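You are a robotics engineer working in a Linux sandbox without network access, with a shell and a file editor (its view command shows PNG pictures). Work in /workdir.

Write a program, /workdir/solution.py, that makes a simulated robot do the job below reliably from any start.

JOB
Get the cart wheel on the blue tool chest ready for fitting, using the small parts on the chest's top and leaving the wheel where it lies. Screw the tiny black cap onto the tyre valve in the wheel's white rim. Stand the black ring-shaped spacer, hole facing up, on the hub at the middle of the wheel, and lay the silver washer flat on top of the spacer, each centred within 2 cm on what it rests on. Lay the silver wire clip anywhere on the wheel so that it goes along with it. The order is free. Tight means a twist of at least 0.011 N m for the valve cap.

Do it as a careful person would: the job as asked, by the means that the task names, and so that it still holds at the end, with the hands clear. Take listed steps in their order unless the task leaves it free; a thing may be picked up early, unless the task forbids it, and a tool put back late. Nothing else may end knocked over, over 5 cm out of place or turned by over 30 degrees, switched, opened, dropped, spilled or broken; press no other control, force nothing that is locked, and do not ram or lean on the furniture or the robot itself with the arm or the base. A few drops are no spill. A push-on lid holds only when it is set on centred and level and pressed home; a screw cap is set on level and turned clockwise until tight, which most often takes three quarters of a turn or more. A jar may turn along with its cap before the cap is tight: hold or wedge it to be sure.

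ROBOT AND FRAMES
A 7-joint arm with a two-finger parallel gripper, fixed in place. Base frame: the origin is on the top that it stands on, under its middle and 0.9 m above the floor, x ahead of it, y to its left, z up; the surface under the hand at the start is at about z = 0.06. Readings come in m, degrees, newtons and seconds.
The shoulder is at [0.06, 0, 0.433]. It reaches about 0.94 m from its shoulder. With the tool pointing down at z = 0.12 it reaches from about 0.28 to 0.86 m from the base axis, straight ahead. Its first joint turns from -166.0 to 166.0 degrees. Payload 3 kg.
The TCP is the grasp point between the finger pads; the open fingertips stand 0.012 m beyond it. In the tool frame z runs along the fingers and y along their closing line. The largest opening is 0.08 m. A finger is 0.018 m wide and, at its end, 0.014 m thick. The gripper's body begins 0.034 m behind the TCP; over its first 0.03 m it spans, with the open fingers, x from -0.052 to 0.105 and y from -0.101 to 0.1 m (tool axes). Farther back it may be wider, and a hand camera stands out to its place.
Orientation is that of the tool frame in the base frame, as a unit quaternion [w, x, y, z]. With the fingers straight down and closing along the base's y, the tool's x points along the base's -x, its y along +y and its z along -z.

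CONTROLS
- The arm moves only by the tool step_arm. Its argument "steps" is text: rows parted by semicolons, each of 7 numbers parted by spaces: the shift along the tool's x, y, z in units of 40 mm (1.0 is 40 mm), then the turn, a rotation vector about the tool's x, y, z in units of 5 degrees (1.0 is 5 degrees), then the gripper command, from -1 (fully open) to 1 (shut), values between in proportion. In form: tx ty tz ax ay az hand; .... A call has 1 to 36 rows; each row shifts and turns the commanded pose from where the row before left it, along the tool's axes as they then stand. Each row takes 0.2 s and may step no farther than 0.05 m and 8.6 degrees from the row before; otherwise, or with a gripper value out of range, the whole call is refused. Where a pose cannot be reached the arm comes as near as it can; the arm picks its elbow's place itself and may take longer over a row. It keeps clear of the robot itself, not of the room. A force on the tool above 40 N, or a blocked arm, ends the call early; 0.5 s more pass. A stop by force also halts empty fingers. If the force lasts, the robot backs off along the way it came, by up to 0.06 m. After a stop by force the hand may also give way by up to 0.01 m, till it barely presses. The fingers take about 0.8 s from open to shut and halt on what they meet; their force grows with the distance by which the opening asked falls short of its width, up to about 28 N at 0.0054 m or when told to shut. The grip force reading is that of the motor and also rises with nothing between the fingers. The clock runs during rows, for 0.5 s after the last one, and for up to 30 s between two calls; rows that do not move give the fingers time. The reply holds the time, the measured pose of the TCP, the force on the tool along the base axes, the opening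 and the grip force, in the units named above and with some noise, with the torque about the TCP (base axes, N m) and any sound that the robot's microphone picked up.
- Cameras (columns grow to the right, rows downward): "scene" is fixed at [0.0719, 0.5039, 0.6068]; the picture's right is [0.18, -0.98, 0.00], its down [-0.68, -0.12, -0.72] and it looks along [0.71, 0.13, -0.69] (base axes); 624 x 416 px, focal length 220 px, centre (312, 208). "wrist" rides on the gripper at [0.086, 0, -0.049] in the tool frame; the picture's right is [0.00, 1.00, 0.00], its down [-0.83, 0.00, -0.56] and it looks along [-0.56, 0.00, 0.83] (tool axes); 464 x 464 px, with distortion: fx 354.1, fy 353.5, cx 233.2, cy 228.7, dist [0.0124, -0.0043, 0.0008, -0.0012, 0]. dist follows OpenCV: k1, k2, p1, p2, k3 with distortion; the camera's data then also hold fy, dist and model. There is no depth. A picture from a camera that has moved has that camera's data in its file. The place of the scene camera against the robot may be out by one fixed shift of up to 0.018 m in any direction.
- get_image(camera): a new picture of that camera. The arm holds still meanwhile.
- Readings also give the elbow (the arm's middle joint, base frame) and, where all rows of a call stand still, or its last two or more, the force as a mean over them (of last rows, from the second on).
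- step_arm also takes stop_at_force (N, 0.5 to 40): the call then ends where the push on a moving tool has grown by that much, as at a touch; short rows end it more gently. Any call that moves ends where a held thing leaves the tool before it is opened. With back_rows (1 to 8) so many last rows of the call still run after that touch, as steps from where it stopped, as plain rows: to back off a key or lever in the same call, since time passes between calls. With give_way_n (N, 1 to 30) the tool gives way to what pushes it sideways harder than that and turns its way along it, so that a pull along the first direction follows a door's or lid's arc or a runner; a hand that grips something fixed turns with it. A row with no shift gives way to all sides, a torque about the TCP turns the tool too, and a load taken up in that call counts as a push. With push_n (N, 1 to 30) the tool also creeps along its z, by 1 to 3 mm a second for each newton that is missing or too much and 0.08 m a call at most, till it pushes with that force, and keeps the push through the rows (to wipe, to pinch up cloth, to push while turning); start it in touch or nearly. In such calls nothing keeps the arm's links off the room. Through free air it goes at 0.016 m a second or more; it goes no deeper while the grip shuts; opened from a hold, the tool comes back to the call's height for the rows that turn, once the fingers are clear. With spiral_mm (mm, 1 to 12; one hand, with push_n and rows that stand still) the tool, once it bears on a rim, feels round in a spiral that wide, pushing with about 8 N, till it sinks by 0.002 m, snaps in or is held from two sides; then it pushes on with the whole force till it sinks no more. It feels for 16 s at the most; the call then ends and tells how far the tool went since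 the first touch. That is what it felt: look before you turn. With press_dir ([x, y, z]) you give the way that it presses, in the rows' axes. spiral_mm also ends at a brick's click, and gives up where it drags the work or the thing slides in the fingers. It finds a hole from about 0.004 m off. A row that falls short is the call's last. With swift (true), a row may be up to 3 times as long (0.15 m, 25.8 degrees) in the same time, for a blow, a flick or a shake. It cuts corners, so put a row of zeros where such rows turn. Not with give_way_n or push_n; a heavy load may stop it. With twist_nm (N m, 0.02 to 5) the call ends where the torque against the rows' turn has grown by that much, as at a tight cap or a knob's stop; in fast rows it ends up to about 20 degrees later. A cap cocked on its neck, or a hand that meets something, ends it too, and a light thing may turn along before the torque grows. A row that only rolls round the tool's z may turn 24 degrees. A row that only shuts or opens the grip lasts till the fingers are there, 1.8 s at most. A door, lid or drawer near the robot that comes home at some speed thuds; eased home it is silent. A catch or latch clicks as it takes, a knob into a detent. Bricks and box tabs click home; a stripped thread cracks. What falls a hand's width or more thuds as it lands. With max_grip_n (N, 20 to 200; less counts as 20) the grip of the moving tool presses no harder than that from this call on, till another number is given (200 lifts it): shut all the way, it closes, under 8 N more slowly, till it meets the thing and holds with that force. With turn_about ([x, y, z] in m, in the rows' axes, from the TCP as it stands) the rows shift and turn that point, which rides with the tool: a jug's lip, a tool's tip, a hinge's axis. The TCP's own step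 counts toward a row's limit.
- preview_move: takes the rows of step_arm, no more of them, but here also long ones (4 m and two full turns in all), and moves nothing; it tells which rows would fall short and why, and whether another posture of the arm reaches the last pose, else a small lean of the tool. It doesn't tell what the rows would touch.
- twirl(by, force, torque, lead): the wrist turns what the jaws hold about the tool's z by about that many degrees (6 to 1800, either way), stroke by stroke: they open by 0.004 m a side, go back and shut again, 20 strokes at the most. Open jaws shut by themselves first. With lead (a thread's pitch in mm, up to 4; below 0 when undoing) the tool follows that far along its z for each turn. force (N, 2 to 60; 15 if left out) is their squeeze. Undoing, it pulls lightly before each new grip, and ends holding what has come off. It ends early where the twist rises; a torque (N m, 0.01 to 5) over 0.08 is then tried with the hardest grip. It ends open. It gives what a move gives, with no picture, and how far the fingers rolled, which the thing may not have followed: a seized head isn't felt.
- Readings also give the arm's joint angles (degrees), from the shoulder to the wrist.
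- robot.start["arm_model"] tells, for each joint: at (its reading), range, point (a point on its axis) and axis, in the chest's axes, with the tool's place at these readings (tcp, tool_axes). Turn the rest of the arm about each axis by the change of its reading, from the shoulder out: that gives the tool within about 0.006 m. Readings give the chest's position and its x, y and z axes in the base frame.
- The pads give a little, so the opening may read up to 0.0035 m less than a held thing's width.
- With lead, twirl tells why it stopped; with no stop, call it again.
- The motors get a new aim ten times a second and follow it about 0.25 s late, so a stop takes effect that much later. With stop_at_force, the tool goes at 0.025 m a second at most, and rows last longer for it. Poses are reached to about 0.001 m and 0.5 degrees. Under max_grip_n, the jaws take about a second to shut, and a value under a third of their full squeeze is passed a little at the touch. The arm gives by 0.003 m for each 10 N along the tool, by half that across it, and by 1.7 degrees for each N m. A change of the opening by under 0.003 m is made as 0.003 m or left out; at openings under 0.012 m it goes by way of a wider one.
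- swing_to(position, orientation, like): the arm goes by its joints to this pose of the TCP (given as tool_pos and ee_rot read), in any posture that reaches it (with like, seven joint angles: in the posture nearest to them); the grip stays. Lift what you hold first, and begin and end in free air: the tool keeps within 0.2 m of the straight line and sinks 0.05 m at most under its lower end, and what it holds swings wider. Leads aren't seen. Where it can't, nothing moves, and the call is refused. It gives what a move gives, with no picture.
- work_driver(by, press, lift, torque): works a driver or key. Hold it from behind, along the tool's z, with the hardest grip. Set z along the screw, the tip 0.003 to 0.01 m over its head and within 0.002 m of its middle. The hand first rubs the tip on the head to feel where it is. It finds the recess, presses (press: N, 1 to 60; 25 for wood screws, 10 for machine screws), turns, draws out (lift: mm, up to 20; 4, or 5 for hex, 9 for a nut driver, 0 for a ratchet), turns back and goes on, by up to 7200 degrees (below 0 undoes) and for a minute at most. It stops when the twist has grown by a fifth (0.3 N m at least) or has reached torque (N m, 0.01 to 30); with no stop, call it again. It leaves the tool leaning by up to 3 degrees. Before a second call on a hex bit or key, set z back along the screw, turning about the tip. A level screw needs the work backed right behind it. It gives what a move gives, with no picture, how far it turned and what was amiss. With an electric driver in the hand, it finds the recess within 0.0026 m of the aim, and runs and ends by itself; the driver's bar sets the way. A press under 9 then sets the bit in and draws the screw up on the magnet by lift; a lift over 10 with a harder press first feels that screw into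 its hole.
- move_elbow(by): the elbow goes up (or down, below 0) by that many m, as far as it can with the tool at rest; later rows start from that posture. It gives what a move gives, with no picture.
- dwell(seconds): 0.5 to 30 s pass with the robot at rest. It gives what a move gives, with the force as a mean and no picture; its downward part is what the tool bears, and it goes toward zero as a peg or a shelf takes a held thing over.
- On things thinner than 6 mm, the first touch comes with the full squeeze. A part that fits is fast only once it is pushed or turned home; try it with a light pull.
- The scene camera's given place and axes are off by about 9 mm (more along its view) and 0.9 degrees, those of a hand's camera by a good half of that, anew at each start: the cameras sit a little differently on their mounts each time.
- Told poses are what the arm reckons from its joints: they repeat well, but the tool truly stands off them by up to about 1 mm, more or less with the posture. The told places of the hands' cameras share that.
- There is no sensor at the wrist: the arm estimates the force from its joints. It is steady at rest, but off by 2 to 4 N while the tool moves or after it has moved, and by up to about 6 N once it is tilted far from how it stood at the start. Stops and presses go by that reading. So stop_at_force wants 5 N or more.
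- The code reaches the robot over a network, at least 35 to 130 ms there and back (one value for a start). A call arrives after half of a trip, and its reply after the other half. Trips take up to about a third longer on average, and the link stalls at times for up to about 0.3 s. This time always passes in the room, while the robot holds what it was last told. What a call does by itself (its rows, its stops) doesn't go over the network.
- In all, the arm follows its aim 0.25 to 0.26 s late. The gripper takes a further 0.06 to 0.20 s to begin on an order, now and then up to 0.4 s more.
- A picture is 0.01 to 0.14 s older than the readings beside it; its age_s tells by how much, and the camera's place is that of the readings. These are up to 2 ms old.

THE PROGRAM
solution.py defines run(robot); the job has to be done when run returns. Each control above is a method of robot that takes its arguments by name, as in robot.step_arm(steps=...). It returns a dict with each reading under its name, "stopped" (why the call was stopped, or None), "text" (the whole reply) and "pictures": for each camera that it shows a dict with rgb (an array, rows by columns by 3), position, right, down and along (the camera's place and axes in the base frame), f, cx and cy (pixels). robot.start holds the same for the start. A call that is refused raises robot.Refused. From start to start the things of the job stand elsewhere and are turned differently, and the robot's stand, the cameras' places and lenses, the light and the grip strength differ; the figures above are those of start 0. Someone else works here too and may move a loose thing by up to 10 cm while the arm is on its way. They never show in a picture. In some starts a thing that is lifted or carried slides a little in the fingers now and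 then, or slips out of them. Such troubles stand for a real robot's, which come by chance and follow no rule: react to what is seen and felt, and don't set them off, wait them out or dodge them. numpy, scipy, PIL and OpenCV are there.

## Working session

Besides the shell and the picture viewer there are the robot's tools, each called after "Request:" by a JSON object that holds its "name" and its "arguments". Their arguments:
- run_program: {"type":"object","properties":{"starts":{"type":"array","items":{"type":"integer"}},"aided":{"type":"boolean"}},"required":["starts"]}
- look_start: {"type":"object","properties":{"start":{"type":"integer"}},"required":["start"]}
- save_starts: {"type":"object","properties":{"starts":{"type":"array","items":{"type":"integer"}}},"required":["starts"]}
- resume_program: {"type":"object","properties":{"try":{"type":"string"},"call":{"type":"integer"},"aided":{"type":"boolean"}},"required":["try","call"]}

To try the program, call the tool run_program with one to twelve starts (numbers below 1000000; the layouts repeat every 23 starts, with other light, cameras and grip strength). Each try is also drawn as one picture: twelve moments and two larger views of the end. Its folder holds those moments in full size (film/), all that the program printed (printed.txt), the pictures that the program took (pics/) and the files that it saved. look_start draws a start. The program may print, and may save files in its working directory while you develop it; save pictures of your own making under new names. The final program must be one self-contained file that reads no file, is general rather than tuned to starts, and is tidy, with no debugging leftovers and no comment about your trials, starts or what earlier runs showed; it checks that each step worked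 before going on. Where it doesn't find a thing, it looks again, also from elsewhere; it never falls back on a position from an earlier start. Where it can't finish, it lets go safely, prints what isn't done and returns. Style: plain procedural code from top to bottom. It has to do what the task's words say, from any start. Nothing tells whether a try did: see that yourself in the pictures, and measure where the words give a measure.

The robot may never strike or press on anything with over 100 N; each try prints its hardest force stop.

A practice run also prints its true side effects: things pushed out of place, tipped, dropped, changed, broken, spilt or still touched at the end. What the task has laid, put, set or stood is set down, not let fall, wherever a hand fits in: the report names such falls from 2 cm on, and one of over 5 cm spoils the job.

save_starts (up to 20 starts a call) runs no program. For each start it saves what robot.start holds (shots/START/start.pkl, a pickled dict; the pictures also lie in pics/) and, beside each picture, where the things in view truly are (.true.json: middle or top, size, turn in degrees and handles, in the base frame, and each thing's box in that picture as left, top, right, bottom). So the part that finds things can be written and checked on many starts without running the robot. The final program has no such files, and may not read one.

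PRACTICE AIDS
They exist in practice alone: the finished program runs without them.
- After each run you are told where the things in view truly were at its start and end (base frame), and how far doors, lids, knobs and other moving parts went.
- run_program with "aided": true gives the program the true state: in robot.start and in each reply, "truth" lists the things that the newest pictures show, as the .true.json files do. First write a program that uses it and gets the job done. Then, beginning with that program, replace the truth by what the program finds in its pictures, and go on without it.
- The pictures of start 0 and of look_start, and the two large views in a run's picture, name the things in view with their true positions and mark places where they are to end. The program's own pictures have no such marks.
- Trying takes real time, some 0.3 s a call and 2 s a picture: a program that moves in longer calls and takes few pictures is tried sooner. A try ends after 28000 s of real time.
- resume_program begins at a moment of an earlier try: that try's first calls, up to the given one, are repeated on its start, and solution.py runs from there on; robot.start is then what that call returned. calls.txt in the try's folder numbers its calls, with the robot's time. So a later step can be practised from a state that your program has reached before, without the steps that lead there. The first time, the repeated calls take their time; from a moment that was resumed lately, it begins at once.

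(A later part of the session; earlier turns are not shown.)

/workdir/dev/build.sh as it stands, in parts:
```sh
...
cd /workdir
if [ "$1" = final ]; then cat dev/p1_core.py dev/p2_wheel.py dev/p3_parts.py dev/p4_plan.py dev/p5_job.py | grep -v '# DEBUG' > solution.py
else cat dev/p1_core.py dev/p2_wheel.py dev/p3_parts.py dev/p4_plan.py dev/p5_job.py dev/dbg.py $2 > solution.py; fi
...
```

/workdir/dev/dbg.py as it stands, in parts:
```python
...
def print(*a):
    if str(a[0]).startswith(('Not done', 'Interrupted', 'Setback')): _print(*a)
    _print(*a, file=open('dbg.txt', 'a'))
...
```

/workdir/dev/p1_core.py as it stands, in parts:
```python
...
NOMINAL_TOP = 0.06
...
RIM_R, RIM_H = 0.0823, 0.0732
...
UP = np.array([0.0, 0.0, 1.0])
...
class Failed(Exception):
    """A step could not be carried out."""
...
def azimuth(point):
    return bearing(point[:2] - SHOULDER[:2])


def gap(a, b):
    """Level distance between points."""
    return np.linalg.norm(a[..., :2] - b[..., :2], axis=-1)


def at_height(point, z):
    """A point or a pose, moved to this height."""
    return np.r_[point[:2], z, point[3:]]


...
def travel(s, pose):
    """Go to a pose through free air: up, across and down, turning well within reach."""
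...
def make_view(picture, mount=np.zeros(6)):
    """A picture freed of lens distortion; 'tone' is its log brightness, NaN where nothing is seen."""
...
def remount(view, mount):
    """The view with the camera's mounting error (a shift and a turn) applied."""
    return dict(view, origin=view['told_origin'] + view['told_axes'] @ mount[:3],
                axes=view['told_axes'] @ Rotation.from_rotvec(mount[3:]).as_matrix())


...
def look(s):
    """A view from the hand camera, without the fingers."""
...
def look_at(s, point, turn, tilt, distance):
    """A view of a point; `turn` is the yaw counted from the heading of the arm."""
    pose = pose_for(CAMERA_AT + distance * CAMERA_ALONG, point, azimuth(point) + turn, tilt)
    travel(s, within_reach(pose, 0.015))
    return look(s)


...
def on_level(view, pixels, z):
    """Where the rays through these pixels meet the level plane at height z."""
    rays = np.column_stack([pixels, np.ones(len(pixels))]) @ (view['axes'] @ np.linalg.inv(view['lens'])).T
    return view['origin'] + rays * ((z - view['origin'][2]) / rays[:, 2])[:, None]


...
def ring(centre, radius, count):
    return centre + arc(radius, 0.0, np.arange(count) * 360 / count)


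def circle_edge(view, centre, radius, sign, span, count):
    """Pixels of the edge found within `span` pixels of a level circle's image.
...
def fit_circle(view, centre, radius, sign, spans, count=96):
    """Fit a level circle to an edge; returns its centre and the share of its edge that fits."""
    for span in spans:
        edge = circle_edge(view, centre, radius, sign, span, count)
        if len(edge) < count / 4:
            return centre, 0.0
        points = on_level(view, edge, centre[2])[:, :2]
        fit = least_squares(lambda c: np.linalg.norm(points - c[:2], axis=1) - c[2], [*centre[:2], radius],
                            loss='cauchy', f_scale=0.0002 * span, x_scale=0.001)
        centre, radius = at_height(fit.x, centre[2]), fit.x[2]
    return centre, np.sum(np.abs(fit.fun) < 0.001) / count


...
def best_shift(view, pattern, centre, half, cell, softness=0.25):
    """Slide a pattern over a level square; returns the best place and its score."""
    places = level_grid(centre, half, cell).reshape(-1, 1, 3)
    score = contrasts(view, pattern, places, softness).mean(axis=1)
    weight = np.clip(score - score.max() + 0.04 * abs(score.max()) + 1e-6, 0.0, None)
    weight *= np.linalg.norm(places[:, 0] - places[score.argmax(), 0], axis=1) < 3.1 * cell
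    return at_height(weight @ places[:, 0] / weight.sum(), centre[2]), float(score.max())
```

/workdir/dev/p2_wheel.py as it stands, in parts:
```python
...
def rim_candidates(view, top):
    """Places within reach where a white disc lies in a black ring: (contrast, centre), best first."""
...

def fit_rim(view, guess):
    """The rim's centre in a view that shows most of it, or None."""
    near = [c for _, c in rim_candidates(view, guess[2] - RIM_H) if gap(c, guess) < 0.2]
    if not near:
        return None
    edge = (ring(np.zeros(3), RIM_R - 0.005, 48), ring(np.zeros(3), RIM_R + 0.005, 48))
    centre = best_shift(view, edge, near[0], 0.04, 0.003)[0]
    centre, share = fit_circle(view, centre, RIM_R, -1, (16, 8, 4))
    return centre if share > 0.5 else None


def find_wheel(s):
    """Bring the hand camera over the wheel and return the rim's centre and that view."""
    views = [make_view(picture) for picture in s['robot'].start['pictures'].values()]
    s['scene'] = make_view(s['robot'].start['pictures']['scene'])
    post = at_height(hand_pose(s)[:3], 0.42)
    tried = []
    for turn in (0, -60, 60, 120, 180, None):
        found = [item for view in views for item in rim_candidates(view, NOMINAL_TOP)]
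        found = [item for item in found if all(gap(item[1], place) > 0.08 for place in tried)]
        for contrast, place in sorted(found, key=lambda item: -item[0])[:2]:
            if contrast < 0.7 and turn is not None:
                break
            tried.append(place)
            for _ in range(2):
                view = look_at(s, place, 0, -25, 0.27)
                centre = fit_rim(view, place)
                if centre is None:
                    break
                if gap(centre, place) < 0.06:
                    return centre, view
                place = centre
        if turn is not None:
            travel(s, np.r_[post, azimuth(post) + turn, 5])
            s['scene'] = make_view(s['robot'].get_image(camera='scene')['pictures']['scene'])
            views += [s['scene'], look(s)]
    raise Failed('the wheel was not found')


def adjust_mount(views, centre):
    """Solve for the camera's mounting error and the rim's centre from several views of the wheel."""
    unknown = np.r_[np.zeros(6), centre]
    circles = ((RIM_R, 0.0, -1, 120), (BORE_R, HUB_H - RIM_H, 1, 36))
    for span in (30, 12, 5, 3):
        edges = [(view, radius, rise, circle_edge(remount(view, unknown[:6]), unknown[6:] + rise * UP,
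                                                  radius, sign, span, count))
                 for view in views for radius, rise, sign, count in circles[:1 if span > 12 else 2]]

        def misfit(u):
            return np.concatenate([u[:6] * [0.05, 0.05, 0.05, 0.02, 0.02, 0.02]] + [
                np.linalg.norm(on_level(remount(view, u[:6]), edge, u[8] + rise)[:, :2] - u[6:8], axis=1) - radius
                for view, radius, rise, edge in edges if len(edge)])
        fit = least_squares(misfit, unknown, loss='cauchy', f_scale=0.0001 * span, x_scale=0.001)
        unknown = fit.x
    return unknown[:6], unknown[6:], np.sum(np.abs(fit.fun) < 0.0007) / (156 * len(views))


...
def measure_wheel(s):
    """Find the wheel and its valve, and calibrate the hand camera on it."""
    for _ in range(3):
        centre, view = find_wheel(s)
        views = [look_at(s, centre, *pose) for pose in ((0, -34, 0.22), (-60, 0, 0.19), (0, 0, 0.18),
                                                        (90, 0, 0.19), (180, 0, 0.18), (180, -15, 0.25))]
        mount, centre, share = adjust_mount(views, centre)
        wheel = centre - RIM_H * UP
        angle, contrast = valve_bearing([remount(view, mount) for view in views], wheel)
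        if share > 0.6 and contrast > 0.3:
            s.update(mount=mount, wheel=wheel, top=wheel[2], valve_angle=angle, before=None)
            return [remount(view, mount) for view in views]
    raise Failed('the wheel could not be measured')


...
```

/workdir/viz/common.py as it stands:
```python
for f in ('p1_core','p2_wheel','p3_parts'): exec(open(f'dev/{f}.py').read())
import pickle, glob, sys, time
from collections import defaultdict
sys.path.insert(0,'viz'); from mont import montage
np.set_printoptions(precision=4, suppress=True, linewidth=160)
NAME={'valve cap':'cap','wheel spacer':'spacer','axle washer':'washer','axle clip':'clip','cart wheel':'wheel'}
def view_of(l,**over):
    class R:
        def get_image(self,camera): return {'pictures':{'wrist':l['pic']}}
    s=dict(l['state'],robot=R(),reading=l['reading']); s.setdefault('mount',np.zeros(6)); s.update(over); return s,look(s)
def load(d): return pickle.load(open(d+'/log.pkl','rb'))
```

Request:
{"name": "run_program", "arguments": {"starts": [200,201,202,203,204,205,206,207,208,209,210,211], "aided": false}}

```text
start 200: the program ran to its end; ended at 486 s after 171 calls; force stops 0; side effects: none; picture: runs/034_start200/film.png
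truly, at the start (base frame, m): cart wheel middle [0.415, 0.302, 0.103], turned 13.0 degrees; wheel spacer middle [0.552, 0.631, 0.071], turned 172.0 degrees; axle washer middle [0.645, 0.453, 0.061], turned 101.0 degrees; axle clip middle [0.707, 0.405, 0.061], turned 135.0 degrees; valve cap middle [0.509, 0.566, 0.066], turned 135.0 degrees; top tool chest drawer middle [0.467, 0.452, -0.03], slid to 0.0 (shut 0.0, open 0.375)
truly, at the end (base frame, m): cart wheel middle [0.415, 0.302, 0.103], turned 13.0 degrees; wheel spacer middle [0.415, 0.302, 0.154], turned 172.0 degrees; axle washer middle [0.415, 0.302, 0.166], turned 107.0 degrees; axle clip middle [0.531, 0.339, 0.146], turned 19.0 degrees; valve cap middle [0.465, 0.314, 0.132], turned 134.0 degrees; top tool chest drawer middle [0.467, 0.452, -0.03], slid to 0.0 (shut 0.0, open 0.375)
truly, parts that move: top tool chest drawer slides from 0 (shut) to 375 (open) mm: 0 at the start, 0 to 0 on the way, 0 at the end
Setback with the spacer: it is not in the fingers.

start 201: the program ran to its end; ended at 75 s after 48 calls; force stops 4, the hardest at 58 N; side effects: none; picture: runs/034_start201/film.png
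truly, at the start (base frame, m): cart wheel middle [0.448, -0.127, 0.103], turned -37.0 degrees; wheel spacer middle [0.714, -0.042, 0.071], turned 33.0 degrees; axle washer middle [0.726, -0.154, 0.061], turned 65.0 degrees; axle clip middle [0.736, -0.213, 0.061], turned 90.0 degrees
truly, at the end (base frame, m): cart wheel middle [0.448, -0.127, 0.103], turned -37.0 degrees; wheel spacer middle [0.714, -0.042, 0.071], turned 33.0 degrees; axle washer middle [0.726, -0.154, 0.061], turned 65.0 degrees
truly, parts that move: top tool chest drawer slides from 0 (shut) to 375 (open) mm: 0 at the start, 0 to 0 on the way, 0 at the end; second tool chest drawer slides from 0 (shut) to 375 (open) mm: 0 at the start, 0 to 0 on the way, 0 at the end
Interrupted: the wheel was not found
Interrupted: a move was stopped in row 11: the force on the tool passed its limit at 41 N (the readings are from after the stop)
Interrupted: a move was stopped in row 11: the force on the tool passed its limit at 49 N (the readings are from after the stop)
Not done: the cap is not in its place (not tried).
Not done: the spacer is not in its place (not tried).
Not done: the washer is not in its place (not tried).
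Not done: the clip is not in its place (not tried).

start 202: the program ran to its end; ended at 411 s after 146 calls; force stops 0; side effects: none; picture: runs/034_start202/film.png
truly, at the start (base frame, m): cart wheel middle [0.447, -0.016, 0.103], turned 96.0 degrees; wheel spacer middle [0.782, 0.003, 0.071], turned -145.0 degrees; axle washer middle [0.708, -0.029, 0.061], turned -44.0 degrees; axle clip middle [0.736, -0.163, 0.061], turned 90.0 degrees; valve cap middle [0.71, 0.09, 0.066], turned 90.0 degrees; top tool chest drawer middle [0.6, 0.04, -0.03], slid to 0.0 (shut 0.0, open 0.375)
truly, at the end (base frame, m): cart wheel middle [0.446, -0.016, 0.103], turned 96.0 degrees; wheel spacer middle [0.447, -0.016, 0.154], turned -145.0 degrees; axle washer middle [0.447, -0.015, 0.166], turned -44.0 degrees; axle clip middle [0.553, -0.075, 0.146], turned -27.0 degrees; valve cap middle [0.441, 0.036, 0.132], turned 90.0 degrees; top tool chest drawer middle [0.6, 0.04, -0.03], slid to 0.0 (shut 0.0, open 0.375); second tool chest drawer middle [0.6, 0.04, -0.126], slid to 0.0 (shut 0.0, open 0.375)
truly, parts that move: top tool chest drawer slides from 0 (shut) to 375 (open) mm: 0 at the start, 0 to 0 on the way, 0 at the end; second tool chest drawer slides from 0 (shut) to 375 (open) mm: 0 at the start, 0 to 0 on the way, 0 at the end; third tool chest drawer slides from 0 (shut) to 375 (open) mm: 0 at the start, 0 to 0 on the way, 0 at the end; fourth tool chest drawer slides from 0 (shut) to 375 (open) mm: 0 at the start, 0 to 0 on the way, 0 at the end

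start 203: the program ran to its end; ended at 412 s after 143 calls; force stops 0; side effects: none; picture: runs/034_start203/film.png
truly, at the start (base frame, m): cart wheel middle [0.453, 0.257, 0.103], turned -170.0 degrees; wheel spacer middle [0.581, 0.518, 0.071], turned 100.0 degrees; axle washer middle [0.676, 0.529, 0.061], turned 59.0 degrees; axle clip middle [0.707, 0.405, 0.061], turned 135.0 degrees; valve cap middle [0.509, 0.566, 0.066], turned 135.0 degrees; top tool chest drawer middle [0.467, 0.452, -0.03], slid to 0.0 (shut 0.0, open 0.375)
truly, at the end (base frame, m): cart wheel middle [0.452, 0.257, 0.103], turned -170.0 degrees; wheel spacer middle [0.452, 0.259, 0.154], turned 101.0 degrees; axle washer middle [0.451, 0.261, 0.166], turned 65.0 degrees; axle clip middle [0.56, 0.316, 0.146], turned 29.0 degrees; valve cap middle [0.401, 0.248, 0.132], turned 134.0 degrees; top tool chest drawer middle [0.467, 0.452, -0.03], slid to 0.0 (shut 0.0, open 0.375); second tool chest drawer middle [0.467, 0.452, -0.126], slid to 0.0 (shut 0.0, open 0.375)
truly, parts that move: top tool chest drawer slides from 0 (shut) to 375 (open) mm: 0 at the start, 0 to 0 on the way, 0 at the end; second tool chest drawer slides from 0 (shut) to 375 (open) mm: 0 at the start, 0 to 0 on the way, 0 at the end; third tool chest drawer slides from 0 (shut) to 375 (open) mm: 0 at the start, 0 to 0 on the way, 0 at the end; fourth tool chest drawer slides from 0 (shut) to 375 (open) mm: 0 at the start, 0 to 0 on the way, 0 at the end

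start 204: the program ran to its end; ended at 398 s after 142 calls; force stops 0; side effects: none; picture: runs/034_start204/film.png
truly, at the start (base frame, m): cart wheel middle [0.24, -0.425, 0.103], turned -126.0 degrees; wheel spacer middle [0.513, -0.597, 0.071], turned 157.0 degrees; axle washer middle [0.421, -0.565, 0.061], turned 125.0 degrees; axle clip middle [0.37, -0.672, 0.061], turned 45.0 degrees
truly, at the end (base frame, m): cart wheel middle [0.239, -0.425, 0.103], turned -126.0 degrees; wheel spacer middle [0.239, -0.425, 0.154], turned 156.0 degrees; axle washer middle [0.239, -0.425, 0.166], turned 125.0 degrees; axle clip middle [0.292, -0.535, 0.146], turned -62.0 degrees; valve cap middle [0.209, -0.467, 0.132], turned 30.0 degrees
truly, parts that move: top tool chest drawer slides from 0 (shut) to 375 (open) mm: 0 at the start, 0 to 0 on the way, 0 at the end

start 205: the program ran to its end; ended at 623 s after 257 calls; force stops 0; side effects: none; picture: runs/034_start205/film.png
truly, at the start (base frame, m): cart wheel middle [0.494, -0.139, 0.103], turned -100.0 degrees; wheel spacer middle [0.856, -0.069, 0.071], turned 77.0 degrees; axle washer middle [0.719, -0.12, 0.061], turned 86.0 degrees; axle clip middle [0.736, -0.213, 0.061], turned 90.0 degrees
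truly, at the end (base frame, m): cart wheel middle [0.494, -0.139, 0.103], turned -100.0 degrees; wheel spacer middle [0.495, -0.137, 0.154], turned 76.0 degrees; axle washer middle [0.495, -0.135, 0.166], turned 86.0 degrees; axle clip middle [0.611, -0.15, 0.146], turned 174.0 degrees; valve cap middle [0.485, -0.19, 0.132], turned 75.0 degrees; top tool chest drawer middle [0.6, -0.01, -0.03], slid to 0.0 (shut 0.0, open 0.375); second tool chest drawer middle [0.6, -0.01, -0.126], slid to 0.0 (shut 0.0, open 0.375)
truly, parts that move: top tool chest drawer slides from 0 (shut) to 375 (open) mm: 0 at the start, 0 to 0 on the way, 0 at the end; second tool chest drawer slides from 0 (shut) to 375 (open) mm: 0 at the start, 0 to 0 on the way, 0 at the end; third tool chest drawer slides from 0 (shut) to 375 (open) mm: 0 at the start, 0 to 0 on the way, 0 at the end; fourth tool chest drawer slides from 0 (shut) to 375 (open) mm: 0 at the start, 0 to 0 on the way, 0 at the end
Setback with the clip: a move was stopped in row 5: the held thing left the tool.
Setback with the clip: a move was stopped in row 7: the held thing left the tool.

start 206: the program ran to its end; ended at 419 s after 144 calls; force stops 0; side effects: none; picture: runs/034_start206/film.png
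truly, at the start (base frame, m): cart wheel middle [0.474, 0.318, 0.103], turned 135.0 degrees; wheel spacer middle [0.697, 0.569, 0.071], turned -68.0 degrees; axle washer middle [0.684, 0.51, 0.061], turned 88.0 degrees; axle clip middle [0.707, 0.405, 0.061], turned 135.0 degrees
truly, at the end (base frame, m): cart wheel middle [0.473, 0.318, 0.103], turned 135.0 degrees; wheel spacer middle [0.475, 0.319, 0.154], turned -72.0 degrees; axle washer middle [0.479, 0.323, 0.166], turned 106.0 degrees; axle clip middle [0.59, 0.357, 0.146], turned 20.0 degrees; valve cap middle [0.436, 0.355, 0.132], turned 136.0 degrees; top tool chest drawer middle [0.467, 0.452, -0.03], slid to 0.0 (shut 0.0, open 0.375)
truly, parts that move: top tool chest drawer slides from 0 (shut) to 375 (open) mm: 0 at the start, 0 to 0 on the way, 0 at the end

start 207: the program ran to its end; ended at 470 s after 175 calls; force stops 0; side effects: none; picture: runs/034_start207/film.png
truly, at the start (base frame, m): cart wheel middle [0.485, 0.277, 0.103], turned -176.0 degrees; wheel spacer middle [0.589, 0.564, 0.071], turned 98.0 degrees; axle washer middle [0.647, 0.538, 0.061], turned 131.0 degrees; axle clip middle [0.742, 0.441, 0.061], turned 135.0 degrees
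truly, at the end (base frame, m): cart wheel middle [0.485, 0.277, 0.103], turned -176.0 degrees; wheel spacer middle [0.484, 0.278, 0.154], turned 98.0 degrees; axle washer middle [0.489, 0.284, 0.166], turned 111.0 degrees; axle clip middle [0.588, 0.341, 0.146], turned 34.0 degrees; valve cap middle [0.433, 0.273, 0.132], turned 134.0 degrees; top tool chest drawer middle [0.502, 0.488, -0.03], slid to 0.0 (shut 0.0, open 0.375); second tool chest drawer middle [0.502, 0.488, -0.126], slid to 0.0 (shut 0.0, open 0.375)
truly, parts that move: top tool chest drawer slides from 0 (shut) to 375 (open) mm: 0 at the start, 0 to 0 on the way, 0 at the end; second tool chest drawer slides from 0 (shut) to 375 (open) mm: 0 at the start, 0 to 0 on the way, 0 at the end; third tool chest drawer slides from 0 (shut) to 375 (open) mm: 0 at the start, 0 to 0 on the way, 0 at the end; fourth tool chest drawer slides from 0 (shut) to 375 (open) mm: 0 at the start, 0 to 0 on the way, 0 at the end
Setback with the clip: a move was stopped in row 6: the held thing left the tool.

start 208: the program ran to its end; ended at 485 s after 174 calls; force stops 1, the hardest at 40 N; side effects: none; picture: runs/034_start208/film.png
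truly, at the start (base frame, m): cart wheel middle [0.486, -0.048, 0.103], turned -7.0 degrees; wheel spacer middle [0.842, 0.04, 0.071], turned 118.0 degrees; axle washer middle [0.841, -0.089, 0.061], turned -155.0 degrees; axle clip middle [0.736, -0.213, 0.061], turned 90.0 degrees
truly, at the end (base frame, m): cart wheel middle [0.486, -0.048, 0.103], turned -7.0 degrees; wheel spacer middle [0.485, -0.048, 0.154], turned 118.0 degrees; axle washer middle [0.489, -0.048, 0.166], turned -165.0 degrees; axle clip middle [0.586, -0.118, 0.146], turned -34.0 degrees; valve cap middle [0.537, -0.054, 0.132], turned 89.0 degrees; top tool chest drawer middle [0.6, -0.01, -0.03], slid to 0.0 (shut 0.0, open 0.375); second tool chest drawer middle [0.6, -0.01, -0.126], slid to 0.0 (shut 0.0, open 0.375)
truly, parts that move: top tool chest drawer slides from 0 (shut) to 375 (open) mm: 0 at the start, 0 to 0 on the way, 0 at the end; second tool chest drawer slides from 0 (shut) to 375 (open) mm: 0 at the start, 0 to 0 on the way, 0 at the end; third tool chest drawer slides from 0 (shut) to 375 (open) mm: 0 at the start, 0 to 0 on the way, 0 at the end; fourth tool chest drawer slides from 0 (shut) to 375 (open) mm: 0 at the start, 0 to 0 on the way, 0 at the end
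Setback with the spacer: it is not in the fingers.

start 209: the program ran to its end; ended at 457 s after 161 calls; force stops 0; side effects: none; picture: runs/034_start209/film.png
truly, at the start (base frame, m): cart wheel middle [0.438, 0.354, 0.103], turned 135.0 degrees; wheel spacer middle [0.523, 0.711, 0.071], turned 43.0 degrees; axle washer middle [0.677, 0.591, 0.061], turned 53.0 degrees; axle clip middle [0.671, 0.441, 0.061], turned 135.0 degrees
truly, at the end (base frame, m): cart wheel middle [0.438, 0.354, 0.103], turned 135.0 degrees; wheel spacer middle [0.439, 0.355, 0.154], turned 41.0 degrees; axle washer middle [0.438, 0.355, 0.166], turned 55.0 degrees; axle clip middle [0.554, 0.391, 0.146], turned 20.0 degrees; valve cap middle [0.402, 0.39, 0.132], turned 134.0 degrees; top tool chest drawer middle [0.432, 0.488, -0.03], slid to 0.0 (shut 0.0, open 0.375); second tool chest drawer middle [0.432, 0.488, -0.126], slid to 0.0 (shut 0.0, open 0.375)
truly, parts that move: top tool chest drawer slides from 0 (shut) to 375 (open) mm: 0 at the start, 0 to 0 on the way, 0 at the end; second tool chest drawer slides from 0 (shut) to 375 (open) mm: 0 at the start, 0 to 0 on the way, 0 at the end; third tool chest drawer slides from 0 (shut) to 375 (open) mm: 0 at the start, 0 to 0 on the way, 0 at the end; fourth tool chest drawer slides from 0 (shut) to 375 (open) mm: 0 at the start, 0 to 0 on the way, 0 at the end

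start 210: the program ran to its end; ended at 392 s after 143 calls; force stops 0; side effects: none; picture: runs/034_start210/film.png
truly, at the start (base frame, m): cart wheel middle [0.422, 0.308, 0.103], turned 108.0 degrees; wheel spacer middle [0.62, 0.558, 0.071], turned 144.0 degrees; axle washer middle [0.69, 0.41, 0.061], turned 146.0 degrees; axle clip middle [0.671, 0.441, 0.061], turned 135.0 degrees
truly, at the end (base frame, m): cart wheel middle [0.422, 0.308, 0.103], turned 108.0 degrees; wheel spacer middle [0.421, 0.309, 0.154], turned 145.0 degrees; axle washer middle [0.422, 0.309, 0.166], turned 146.0 degrees; axle clip middle [0.531, 0.361, 0.146], turned 28.0 degrees; valve cap middle [0.406, 0.357, 0.132], turned 134.0 degrees; top tool chest drawer middle [0.432, 0.488, -0.03], slid to 0.0 (shut 0.0, open 0.375)
truly, parts that move: top tool chest drawer slides from 0 (shut) to 375 (open) mm: 0 at the start, 0 to 0 on the way, 0 at the end

start 211: the program ran to its end; ended at 464 s after 168 calls; force stops 0; side effects: none; picture: runs/034_start211/film.png
truly, at the start (base frame, m): cart wheel middle [0.455, 0.207, 0.103], turned 70.0 degrees; wheel spacer middle [0.765, 0.256, 0.071], turned -48.0 degrees; axle washer middle [0.799, 0.146, 0.061], turned -7.0 degrees; axle clip middle [0.736, 0.037, 0.061], turned 90.0 degrees; valve cap middle [0.71, 0.29, 0.066], turned 90.0 degrees; top tool chest drawer middle [0.6, 0.24, -0.03], slid to 0.0 (shut 0.0, open 0.375)
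truly, at the end (base frame, m): cart wheel middle [0.455, 0.207, 0.103], turned 70.0 degrees; wheel spacer middle [0.456, 0.206, 0.154], turned -57.0 degrees; axle washer middle [0.456, 0.207, 0.166], turned -9.0 degrees; axle clip middle [0.557, 0.139, 0.146], turned -32.0 degrees; valve cap middle [0.473, 0.256, 0.132], turned 86.0 degrees; top tool chest drawer middle [0.6, 0.24, -0.03], slid to 0.0 (shut 0.0, open 0.375); second tool chest drawer middle [0.6, 0.24, -0.126], slid to 0.0 (shut 0.0, open 0.375)
truly, parts that move: top tool chest drawer slides from 0 (shut) to 375 (open) mm: 0 at the start, 0 to 0 on the way, 0 at the end; second tool chest drawer slides from 0 (shut) to 375 (open) mm: 0 at the start, 0 to 0 on the way, 0 at the end; third tool chest drawer slides from 0 (shut) to 375 (open) mm: 0 at the start, 0 to 0 on the way, 0 at the end; fourth tool chest drawer slides from 0 (shut) to 375 (open) mm: 0 at the start, 0 to 0 on the way, 0 at the end
Setback with the spacer: it is not in the fingers.
```

```bash
cd /workdir; cat runs/034_start201/calls.txt | tr '\n' ';'; ls runs/034_start201/pics runs/034_start201/film
```

```text
1 2.7 s step_arm;2 2.8 s get_image;3 5.6 s step_arm;4 5.7 s get_image;5 5.8 s get_image;6 8.7 s step_arm;7 8.8 s get_image;8 8.8 s get_image;9 13.7 s step_arm;10 13.7 s get_image;11 13.8 s get_image;12 16.9 s step_arm;13 16.9 s get_image;14 17.0 s get_image;15 20.1 s step_arm;16 20.2 s get_image;17 20.3 s get_image;18 28.5 s step_arm;19 29.5 s step_arm;20 29.6 s get_image;21 30.4 s step_arm;22 31.6 s step_arm;23 32.3 s step_arm;24 33.9 s swing_to;25 39.0 s step_arm;26 39.1 s get_image;27 39.9 s step_arm;28 42.0 s swing_to;29 48.1 s step_arm;30 48.2 s get_image;31 48.2 s get_image;32 49.2 s step_arm;33 51.3 s swing_to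;34 53.9 s step_arm;35 54.6 s step_arm;36 55.8 s step_arm;37 56.6 s step_arm;38 57.5 s swing_to;39 63.4 s step_arm;40 63.4 s get_image;41 68.5 s step_arm;42 68.5 s get_image;43 68.6 s get_image;44 71.6 s step_arm;45 72.3 s step_arm;46 73.5 s step_arm;47 74.2 s step_arm;48 75.2 s swing_to;runs/034_start201/film:
00_0s.png
01_6s.png
02_9s.png
03_17s.png
04_20s.png
05_34s.png
06_39s.png
07_48s.png
08_54s.png
09_68s.png
10_69s.png
11_75s.png

runs/034_start201/pics:
000_scene.json
000_scene.png
000_wrist.json
000_wrist.png
002_wrist.json
002_wrist.png
005_scene.json
005_scene.png
006_wrist.json
006_wrist.png
008_scene.json
008_scene.png
009_wrist.json
009_wrist.png
011_scene.json
011_scene.png
012_wrist.json
012_wrist.png
014_scene.json
014_scene.png
015_wrist.json
015_wrist.png
017_scene.json
017_scene.png
018_wrist.json
018_wrist.png
022_wrist.json
022_wrist.png
030_wrist.json
030_wrist.png
035_scene.json
035_scene.png
036_wrist.json
036_wrist.png
047_wrist.json
047_wrist.png
050_scene.json
050_scene.png
051_wrist.json
051_wrist.png
```

View /workdir/runs/034_start201/film.png

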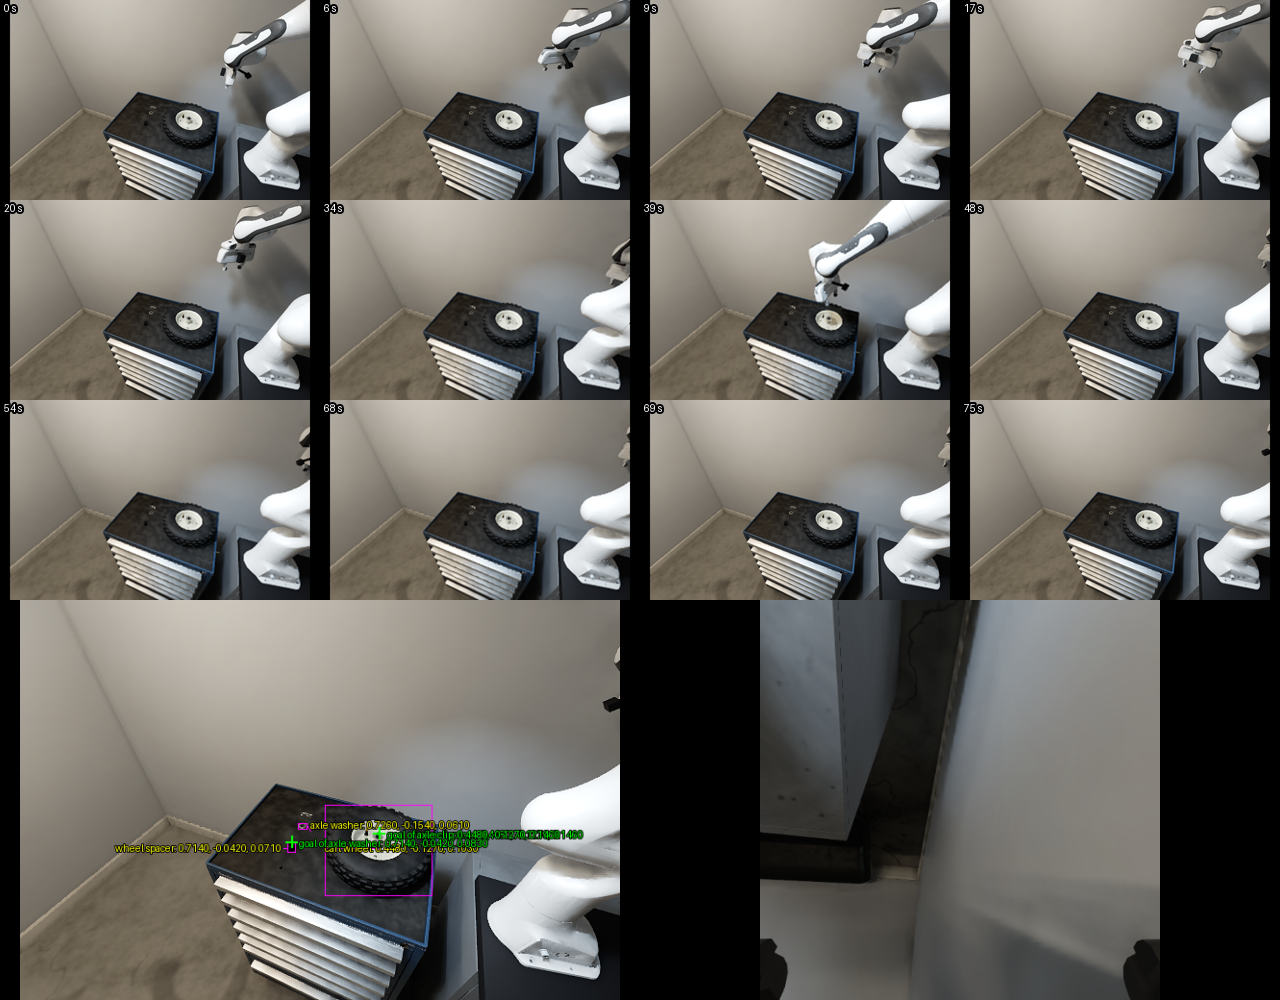

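```bash
cd /workdir && cat runs/034_start201/pics/002_wrist.json | head -c 700; cat > /tmp/q.py <<'EOF'
exec(open('viz/common.py').read())
import json
from PIL import Image
def pic(f):
    j=json.load(open(f+'.json')); j['rgb']=np.array(Image.open(f+'.png').convert('RGB')); return j
d='runs/034_start201/pics/'
for n in ('000_scene','000_wrist','002_wrist','030_wrist','047_wrist','005_scene','006_wrist','018_wrist'):
    v=make_view(pic(d+n)); print(n,[(round(c,2),p.round(3)) for c,p in rim_candidates(v,.06)][:4])
v=make_view(pic(d+'002_wrist')); guess=rim_candidates(make_view(pic(d+'000_scene')),.06)[0][1]
near=[c for _, c in rim_candidates(v, .06) if gap(c, guess) < 0.2]; print(near)
edge = (ring(np.zeros(3), RIM_R - 0.005, 48), ring(np.zeros(3), RIM_R + 0.005, 48))
c=best_shift(v, edge, near[0], 0.04, 0.003); print(c); print(fit_circle(v, c[0], RIM_R, -1, (16, 8, 4)))
im=np.hstack([np.array(Image.open(d+n+'.png').convert('RGB')) for n in ('002_wrist','030_wrist','022_wrist')]); Image.fromarray(im).save('viz/m.png')
EOF
python /tmp/q.py
```

```text
{"position": [0.3982, -0.0921, 0.3998], "right": [0.2623, 0.965, -0.0038], "down": [0.952, -0.2582, 0.1649], "along": [0.1582, -0.0469, -0.9863], "f": 354.1, "cx": 233.2, "cy": 228.7, "fy": 353.5, "dist": [0.0124, -0.0043, 0.0008, -0.0012, 0], "model": "radial", "age_s": 0.039}000_scene [(1.15, array([ 0.44 , -0.104,  0.133])), (0.26, array([-0.052, -0.268,  0.133]))]
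000_wrist []
002_wrist [(0.84, array([ 0.444, -0.132,  0.133]))]
030_wrist [(0.86, array([ 0.444, -0.132,  0.133]))]
047_wrist [(0.87, array([ 0.444, -0.132,  0.133]))]
005_scene [(1.15, array([ 0.44 , -0.104,  0.133]))]
006_wrist []
018_wrist []
[array([ 0.444 , -0.132 ,  0.1332])]
(array([ 0.441 , -0.144 ,  0.1332]), 0.5105310082435608)
(array([ 0.4418, -0.1434,  0.1332]), np.float64(0.3333333333333333))
```

View /workdir/viz/m.png

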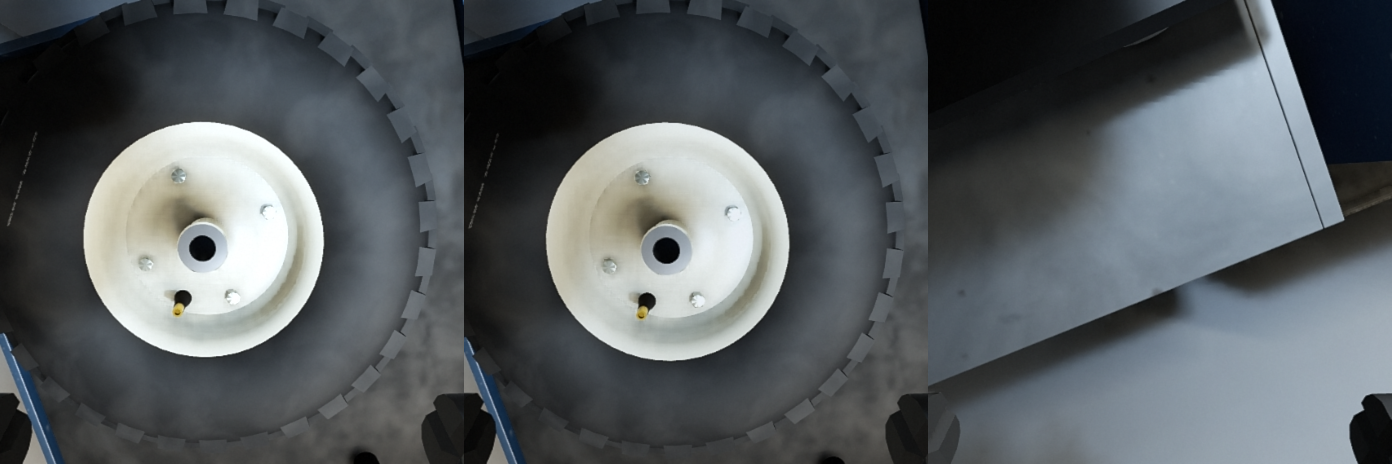

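```bash
cd /workdir && cat > /tmp/q.py <<'EOF'
exec(open('viz/common.py').read())
import os
M={}
for d in sorted(glob.glob('runs/0[123]*')):
    if os.path.exists(d+'/log.pkl'):
        try: L=load(d)
        except Exception: continue
        if L and 'state' in L[-1] and np.any(L[-1]['state'].get('mount',0)): M[d.split('start')[1]]=L[-1]['state']['mount']
A=np.array(list(M.values()))*np.r_[[1000]*3,[57.3]*3]; print(len(A),'mean',A.mean(0),'std',A.std(0),'min',A.min(0),'max',A.max(0),sep='\n')
# start pictures: contrast of true and false candidates
import json
from PIL import Image
def pic(f):
    j=json.load(open(f+'.json')); j['rgb']=np.array(Image.open(f+'.png').convert('RGB')); return j
W={}
for d in glob.glob('shots/*'):
    for f in glob.glob(d+'/pics/*scene*.true.json')+glob.glob(d+'/*scene*.true.json'):
        T=json.load(open(f)); T=T if isinstance(T,list) else T.get('things',T)
        for t in T:
            if t['name']=='cart wheel': W[int(d.split('/')[1])%23]=np.array(t['centre'])
print(len(W)); seen=set(); tr=[];fa=[]
for d in sorted(glob.glob('runs/0[123]*')):
    k=int(d.split('start')[1])
    if k in seen or not os.path.exists(d+'/pics/000_scene.json') or k%23 not in W: continue
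    seen.add(k); best=0;err=0
    for n in ('000_scene','000_wrist'):
        for c,p in rim_candidates(make_view(pic(d+'/pics/'+n)),.06):
            if gap(p,W[k%23])<.09:
                if c>best: best,err=c,gap(p,W[k%23])
            else: fa.append((round(c,2),k,n))
    tr.append((round(best,2),k,round(err,3)))
print(len(tr),sorted(tr)[:8]); print(sorted(fa)[-8:]); print(max(t[2] for t in tr))
EOF
python /tmp/q.py
```

```text
52
mean
[-0.3988 -0.8476 -0.5614 -0.0822  0.0443 -0.069 ]
std
[3.1694 3.0461 5.8094 0.3304 0.3527 0.3625]
min
[ -7.2261  -9.6765 -15.2223  -1.106   -0.6586  -0.7457]
max
[ 7.9299  5.1707 10.8882  0.567   1.0646  0.944 ]
23
65 [(0, 33, 0), (0.33, 1, np.float64(0.055)), (0.56, 205, np.float64(0.022)), (0.9, 129, np.float64(0.027)), (0.94, 50, np.float64(0.019)), (0.97, 52, np.float64(0.02)), (1.02, 200, np.float64(0.012)), (1.04, 204, np.float64(0.028))]
[(0.44, 106, '000_scene'), (0.44, 106, '000_scene'), (0.44, 112, '000_scene'), (0.47, 2, '000_scene'), (0.5, 27, '000_scene'), (0.5, 94, '000_scene'), (0.54, 129, '000_scene'), (0.65, 135, '000_scene')]
0.055
```

```bash
cd /workdir && cat > /tmp/q.py <<'EOF'
exec(open('viz/common.py').read())
import json
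from PIL import Image
def pic(f):
    j=json.load(open(f+'.json')); j['rgb']=np.array(Image.open(f+'.png').convert('RGB')); return j
d='runs/034_start201/pics/'
for n in ('002_wrist','030_wrist','047_wrist'):
    v=make_view(pic(d+n)); c=np.array([.444,-.132,.1332])
    e=circle_edge(v,c,.09,-1,16,96); P=on_level(v,e,.1332)[:,:2]
    f=least_squares(lambda c: np.linalg.norm(P-c[:2],axis=1)-c[2],[.444,-.132,.09],loss='cauchy',f_scale=.001); print(f.x,len(e),np.abs(f.fun).mean(), 'dz',(v['origin'][2]-.1332)*(1-RIM_R/f.x[2]))
for k in (200,202,203,204,205):
    v=make_view(pic('runs/034_start%d/pics/000_wrist'%k)); print(k,v['lens'].ravel())
print(make_view(pic(d+'000_wrist'))['lens'].ravel())
EOF
python /tmp/q.py
```

```text
[ 0.4475 -0.1304  0.0921] 96 7.030110527249606e-05 dz 0.02824972922474535
[ 0.4476 -0.1303  0.0922] 96 6.484472497266663e-05 dz 0.02833536465735517
[ 0.4471 -0.1305  0.0915] 96 6.543582544642184e-05 dz 0.028289870759701758
200 [354.1   0.  233.2   0.  353.5 228.7   0.    0.    1. ]
202 [354.1   0.  233.2   0.  353.5 228.7   0.    0.    1. ]
203 [354.1   0.  233.2   0.  353.5 228.7   0.    0.    1. ]
204 [354.1   0.  233.2   0.  353.5 228.7   0.    0.    1. ]
205 [354.1   0.  233.2   0.  353.5 228.7   0.    0.    1. ]
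[354.1   0.  233.2   0.  353.5 228.7   0.    0.    1. ]
```

```bash
cd /workdir && grep -n 'fit_circle\|find_wheel\|fit_rim\|adjust_mount' dev/p*.py && python - <<'EOF'
p=open('dev/p1_core.py').read()
p=p.replace('''    """Fit a level circle to an edge; returns its centre and the share of its edge that fits."""''','''    """Fit a level circle to an edge; returns its centre, its radius and the share of its edge that fits."""''')
p=p.replace("            return centre, 0.0\n","            return centre, radius, 0.0\n")
p=p.replace("    return centre, np.sum(np.abs(fit.fun) < 0.001) / count","    return centre, radius, np.sum(np.abs(fit.fun) < 0.001) / count")
open('dev/p1_core.py','w').write(p)

p=open('dev/p2_wheel.py').read()
old=p[p.index('def fit_rim(view, guess):'):p.index('def adjust_mount(')]
new='''def fit_rim(view, guess):
    """The rim's centre in a view that shows most of it, and how much nearer to it the camera is than it seems."""
    near = [c for _, c in rim_candidates(view, guess[2] - RIM_H) if gap(c, guess) < 0.2]
    if not near:
        return None, 0.0
    radii = RIM_R * np.linspace(0.8, 1.2, 9)
    edges = [[ring(np.zeros(3), radius + aside, 48) for aside in (-0.005, 0.005)] for radius in radii]
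    fits = [best_shift(view, edge, near[0], 0.04, 0.003) for edge in edges]
    best = np.argmax([score for _, score in fits])
    centre, radius, share = fit_circle(view, fits[best][0], radii[best], -1, (16, 8, 4))
    return (centre, np.linalg.norm(view['origin'] - centre) * (1 - RIM_R / radius)) if share > 0.5 else (None, 0.0)


def find_wheel(s):
    """Bring the hand camera over the wheel; returns what fit_rim tells from there.

    While the wheel is not seen, the hand turns round where it stood at first, out of the scene camera's way.
    """
    start = s['robot'].start
    s['scene'] = make_view(start['pictures']['scene'])
    views, tried = [s['scene'], make_view(start['pictures']['wrist'])], []
    post = at_height(np.array(start['tool_pos']), 0.42)
    for turn in (0, -60, 60, 120, 180, None):
        found = [item for view in views for item in rim_candidates(view, NOMINAL_TOP)
                 if all(gap(item[1], place) > 0.1 for place in tried)]
        contrast, place = max(found, key=lambda item: item[0], default=(0.0, None))
        if contrast > (0.4 if turn is None and not tried else 0.7):
            tried.append(place)
            for side in (0, 0, 90):
                centre, nearer = fit_rim(look_at(s, place, side, -25, 0.27), place)
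                if centre is not None and gap(centre, place) < 0.06:
                    return centre, nearer
                place = place if centre is None else centre
        if turn is not None:
            travel(s, np.r_[post, azimuth(post) + turn, 5])
            s['scene'] = make_view(s['robot'].get_image(camera='scene')['pictures']['scene'])
            views += [s['scene'], look(s)]
    raise Failed('the wheel was not found')


'''
p=p.replace(old,new)
p=p.replace('''def adjust_mount(views, centre):
    """Solve for the camera's mounting error and the rim's centre from several views of the wheel."""
    unknown = np.r_[np.zeros(6), centre]
''','''def adjust_mount(views, mount, centre):
    """Refine the camera's mounting error and the rim's centre on several views of the wheel."""
    unknown = np.r_[mount, centre]
''')
p=p.replace("    for span in (30, 12, 5, 3):","    for span in (50, 25, 12, 5, 3):")
p=p.replace("        centre, view = find_wheel(s)\n","        centre, nearer = find_wheel(s)\n")
p=p.replace("adjust_mount(views, centre)\n        wheel","adjust_mount(views, s['mount'] + nearer * np.eye(6)[2], centre)\n        wheel")
open('dev/p2_wheel.py','w').write(p)
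EOF
cat > viz/tc.py <<'EOF'
# calibration under large synthetic mount errors
exec(open('viz/common.py').read())
rng=np.random.default_rng(int(sys.argv[1])); bad=0; n=0; E=[]
for d in sorted(glob.glob('runs/02[46]_*')+glob.glob('runs/03[12]_*'))[int(sys.argv[1])%4::4]:
    L=load(d); ref=L[-1]['state']; i=[k for k,l in enumerate(L) if l['tag']=='measure_wheel'][0]
    for rep in range(3):
        m=np.r_[rng.normal(0,.009,2),rng.choice([-1,1])*rng.uniform(.015,.04),np.radians(rng.normal(0,1.1,3))]
        def fake(l):
            v=view_of(l,mount=ref['mount'])[1]
            ax=v['axes']@Rotation.from_rotvec(m[3:]).as_matrix().T
            return remount(dict(v,told_axes=ax,told_origin=v['origin']-ax@m[:3]),np.zeros(6))
        t=time.time(); c,nearer=fit_rim(fake(L[i-1]),ref['wheel']+RIM_H*UP); n+=1
        if c is None: print(d,m,'NO RIM'); bad+=1; continue
        vs=[fake(l) for l in L[i:i+6]]
        mount,c2,share=adjust_mount(vs,nearer*np.eye(6)[2],c)
        e=np.r_[1000*(c2-ref['wheel']-RIM_H*UP),1000*(mount-m)[:3]]; E.append(e)
        if share<.6 or np.abs(e).max()>.7: print(d,m,'nearer %.3f share %.2f'%(nearer,share),e); bad+=1
print(n,bad,np.abs(E).max(0),time.time()-t)
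EOF
for i in 0 1 2 3; do python viz/tc.py $i & done; wait
```

```text
dev/p1_core.py:328:def fit_circle(view, centre, radius, sign, spans, count=96):
dev/p2_wheel.py:23:def fit_rim(view, guess):
dev/p2_wheel.py:30:    centre, share = fit_circle(view, centre, RIM_R, -1, (16, 8, 4))
dev/p2_wheel.py:34:def find_wheel(s):
dev/p2_wheel.py:49:                centre = fit_rim(view, place)
dev/p2_wheel.py:62:def adjust_mount(views, centre):
dev/p2_wheel.py:104:        centre, view = find_wheel(s)
dev/p2_wheel.py:107:        mount, centre, share = adjust_mount(views, centre)
27 0 [0.001  0.0012 0.0091 0.0113 0.0097 0.0082] 0.47777867317199707
runs/032_start126 [ 0.0043  0.0222  0.022  -0.0225 -0.0256  0.0101] nearer 0.019 share 0.20 [-31.3423 -17.7565 -19.1627  41.4089  -9.0408  26.2693]
27 1 [31.3423 17.7565 19.1627 41.4089  9.0408 26.2693] 0.43978214263916016
30 0 [0.0016 0.0016 0.0097 0.0057 0.0139 0.0084] 0.24703645706176758
runs/031_start126 [ 0.0056  0.0229 -0.0177 -0.024   0.0113 -0.0161] nearer -0.023 share 0.18 [ -4.8054 -21.4999  13.387   21.4199  22.3023  -4.2603]
30 1 [ 4.8054 21.4999 13.387  21.4199 22.3023  4.2603] 0.23848342895507812
```

```bash
cd /workdir && sed -i 's/for span in (50, 25, 12, 5, 3):/for span in (80, 50, 25, 12, 5, 3):/' dev/p2_wheel.py && for i in 0 1 2 3 4 5 6 7; do python viz/tc.py $i & done; wait; nproc
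```

```text
27 0 [0.0012 0.0008 0.0074 0.0072 0.0093 0.006 ] 1.3432767391204834
27 0 [0.0014 0.0018 0.0121 0.011  0.0229 0.0106] 1.347874641418457
27 0 [0.0009 0.0011 0.0087 0.0132 0.0104 0.0086] 0.2823934555053711
27 0 [0.0014 0.0015 0.0075 0.0145 0.0125 0.0063] 1.3790864944458008
30 0 [0.0008 0.0009 0.0062 0.0097 0.0094 0.0056] 0.33716750144958496
30 0 [0.0014 0.0014 0.0078 0.0076 0.0117 0.0066] 0.8330068588256836
30 0 [0.0006 0.0009 0.0055 0.0091 0.0108 0.0077] 0.3133847713470459
30 0 [0.0011 0.0013 0.0085 0.0094 0.0098 0.0071] 0.25521183013916016
2
```

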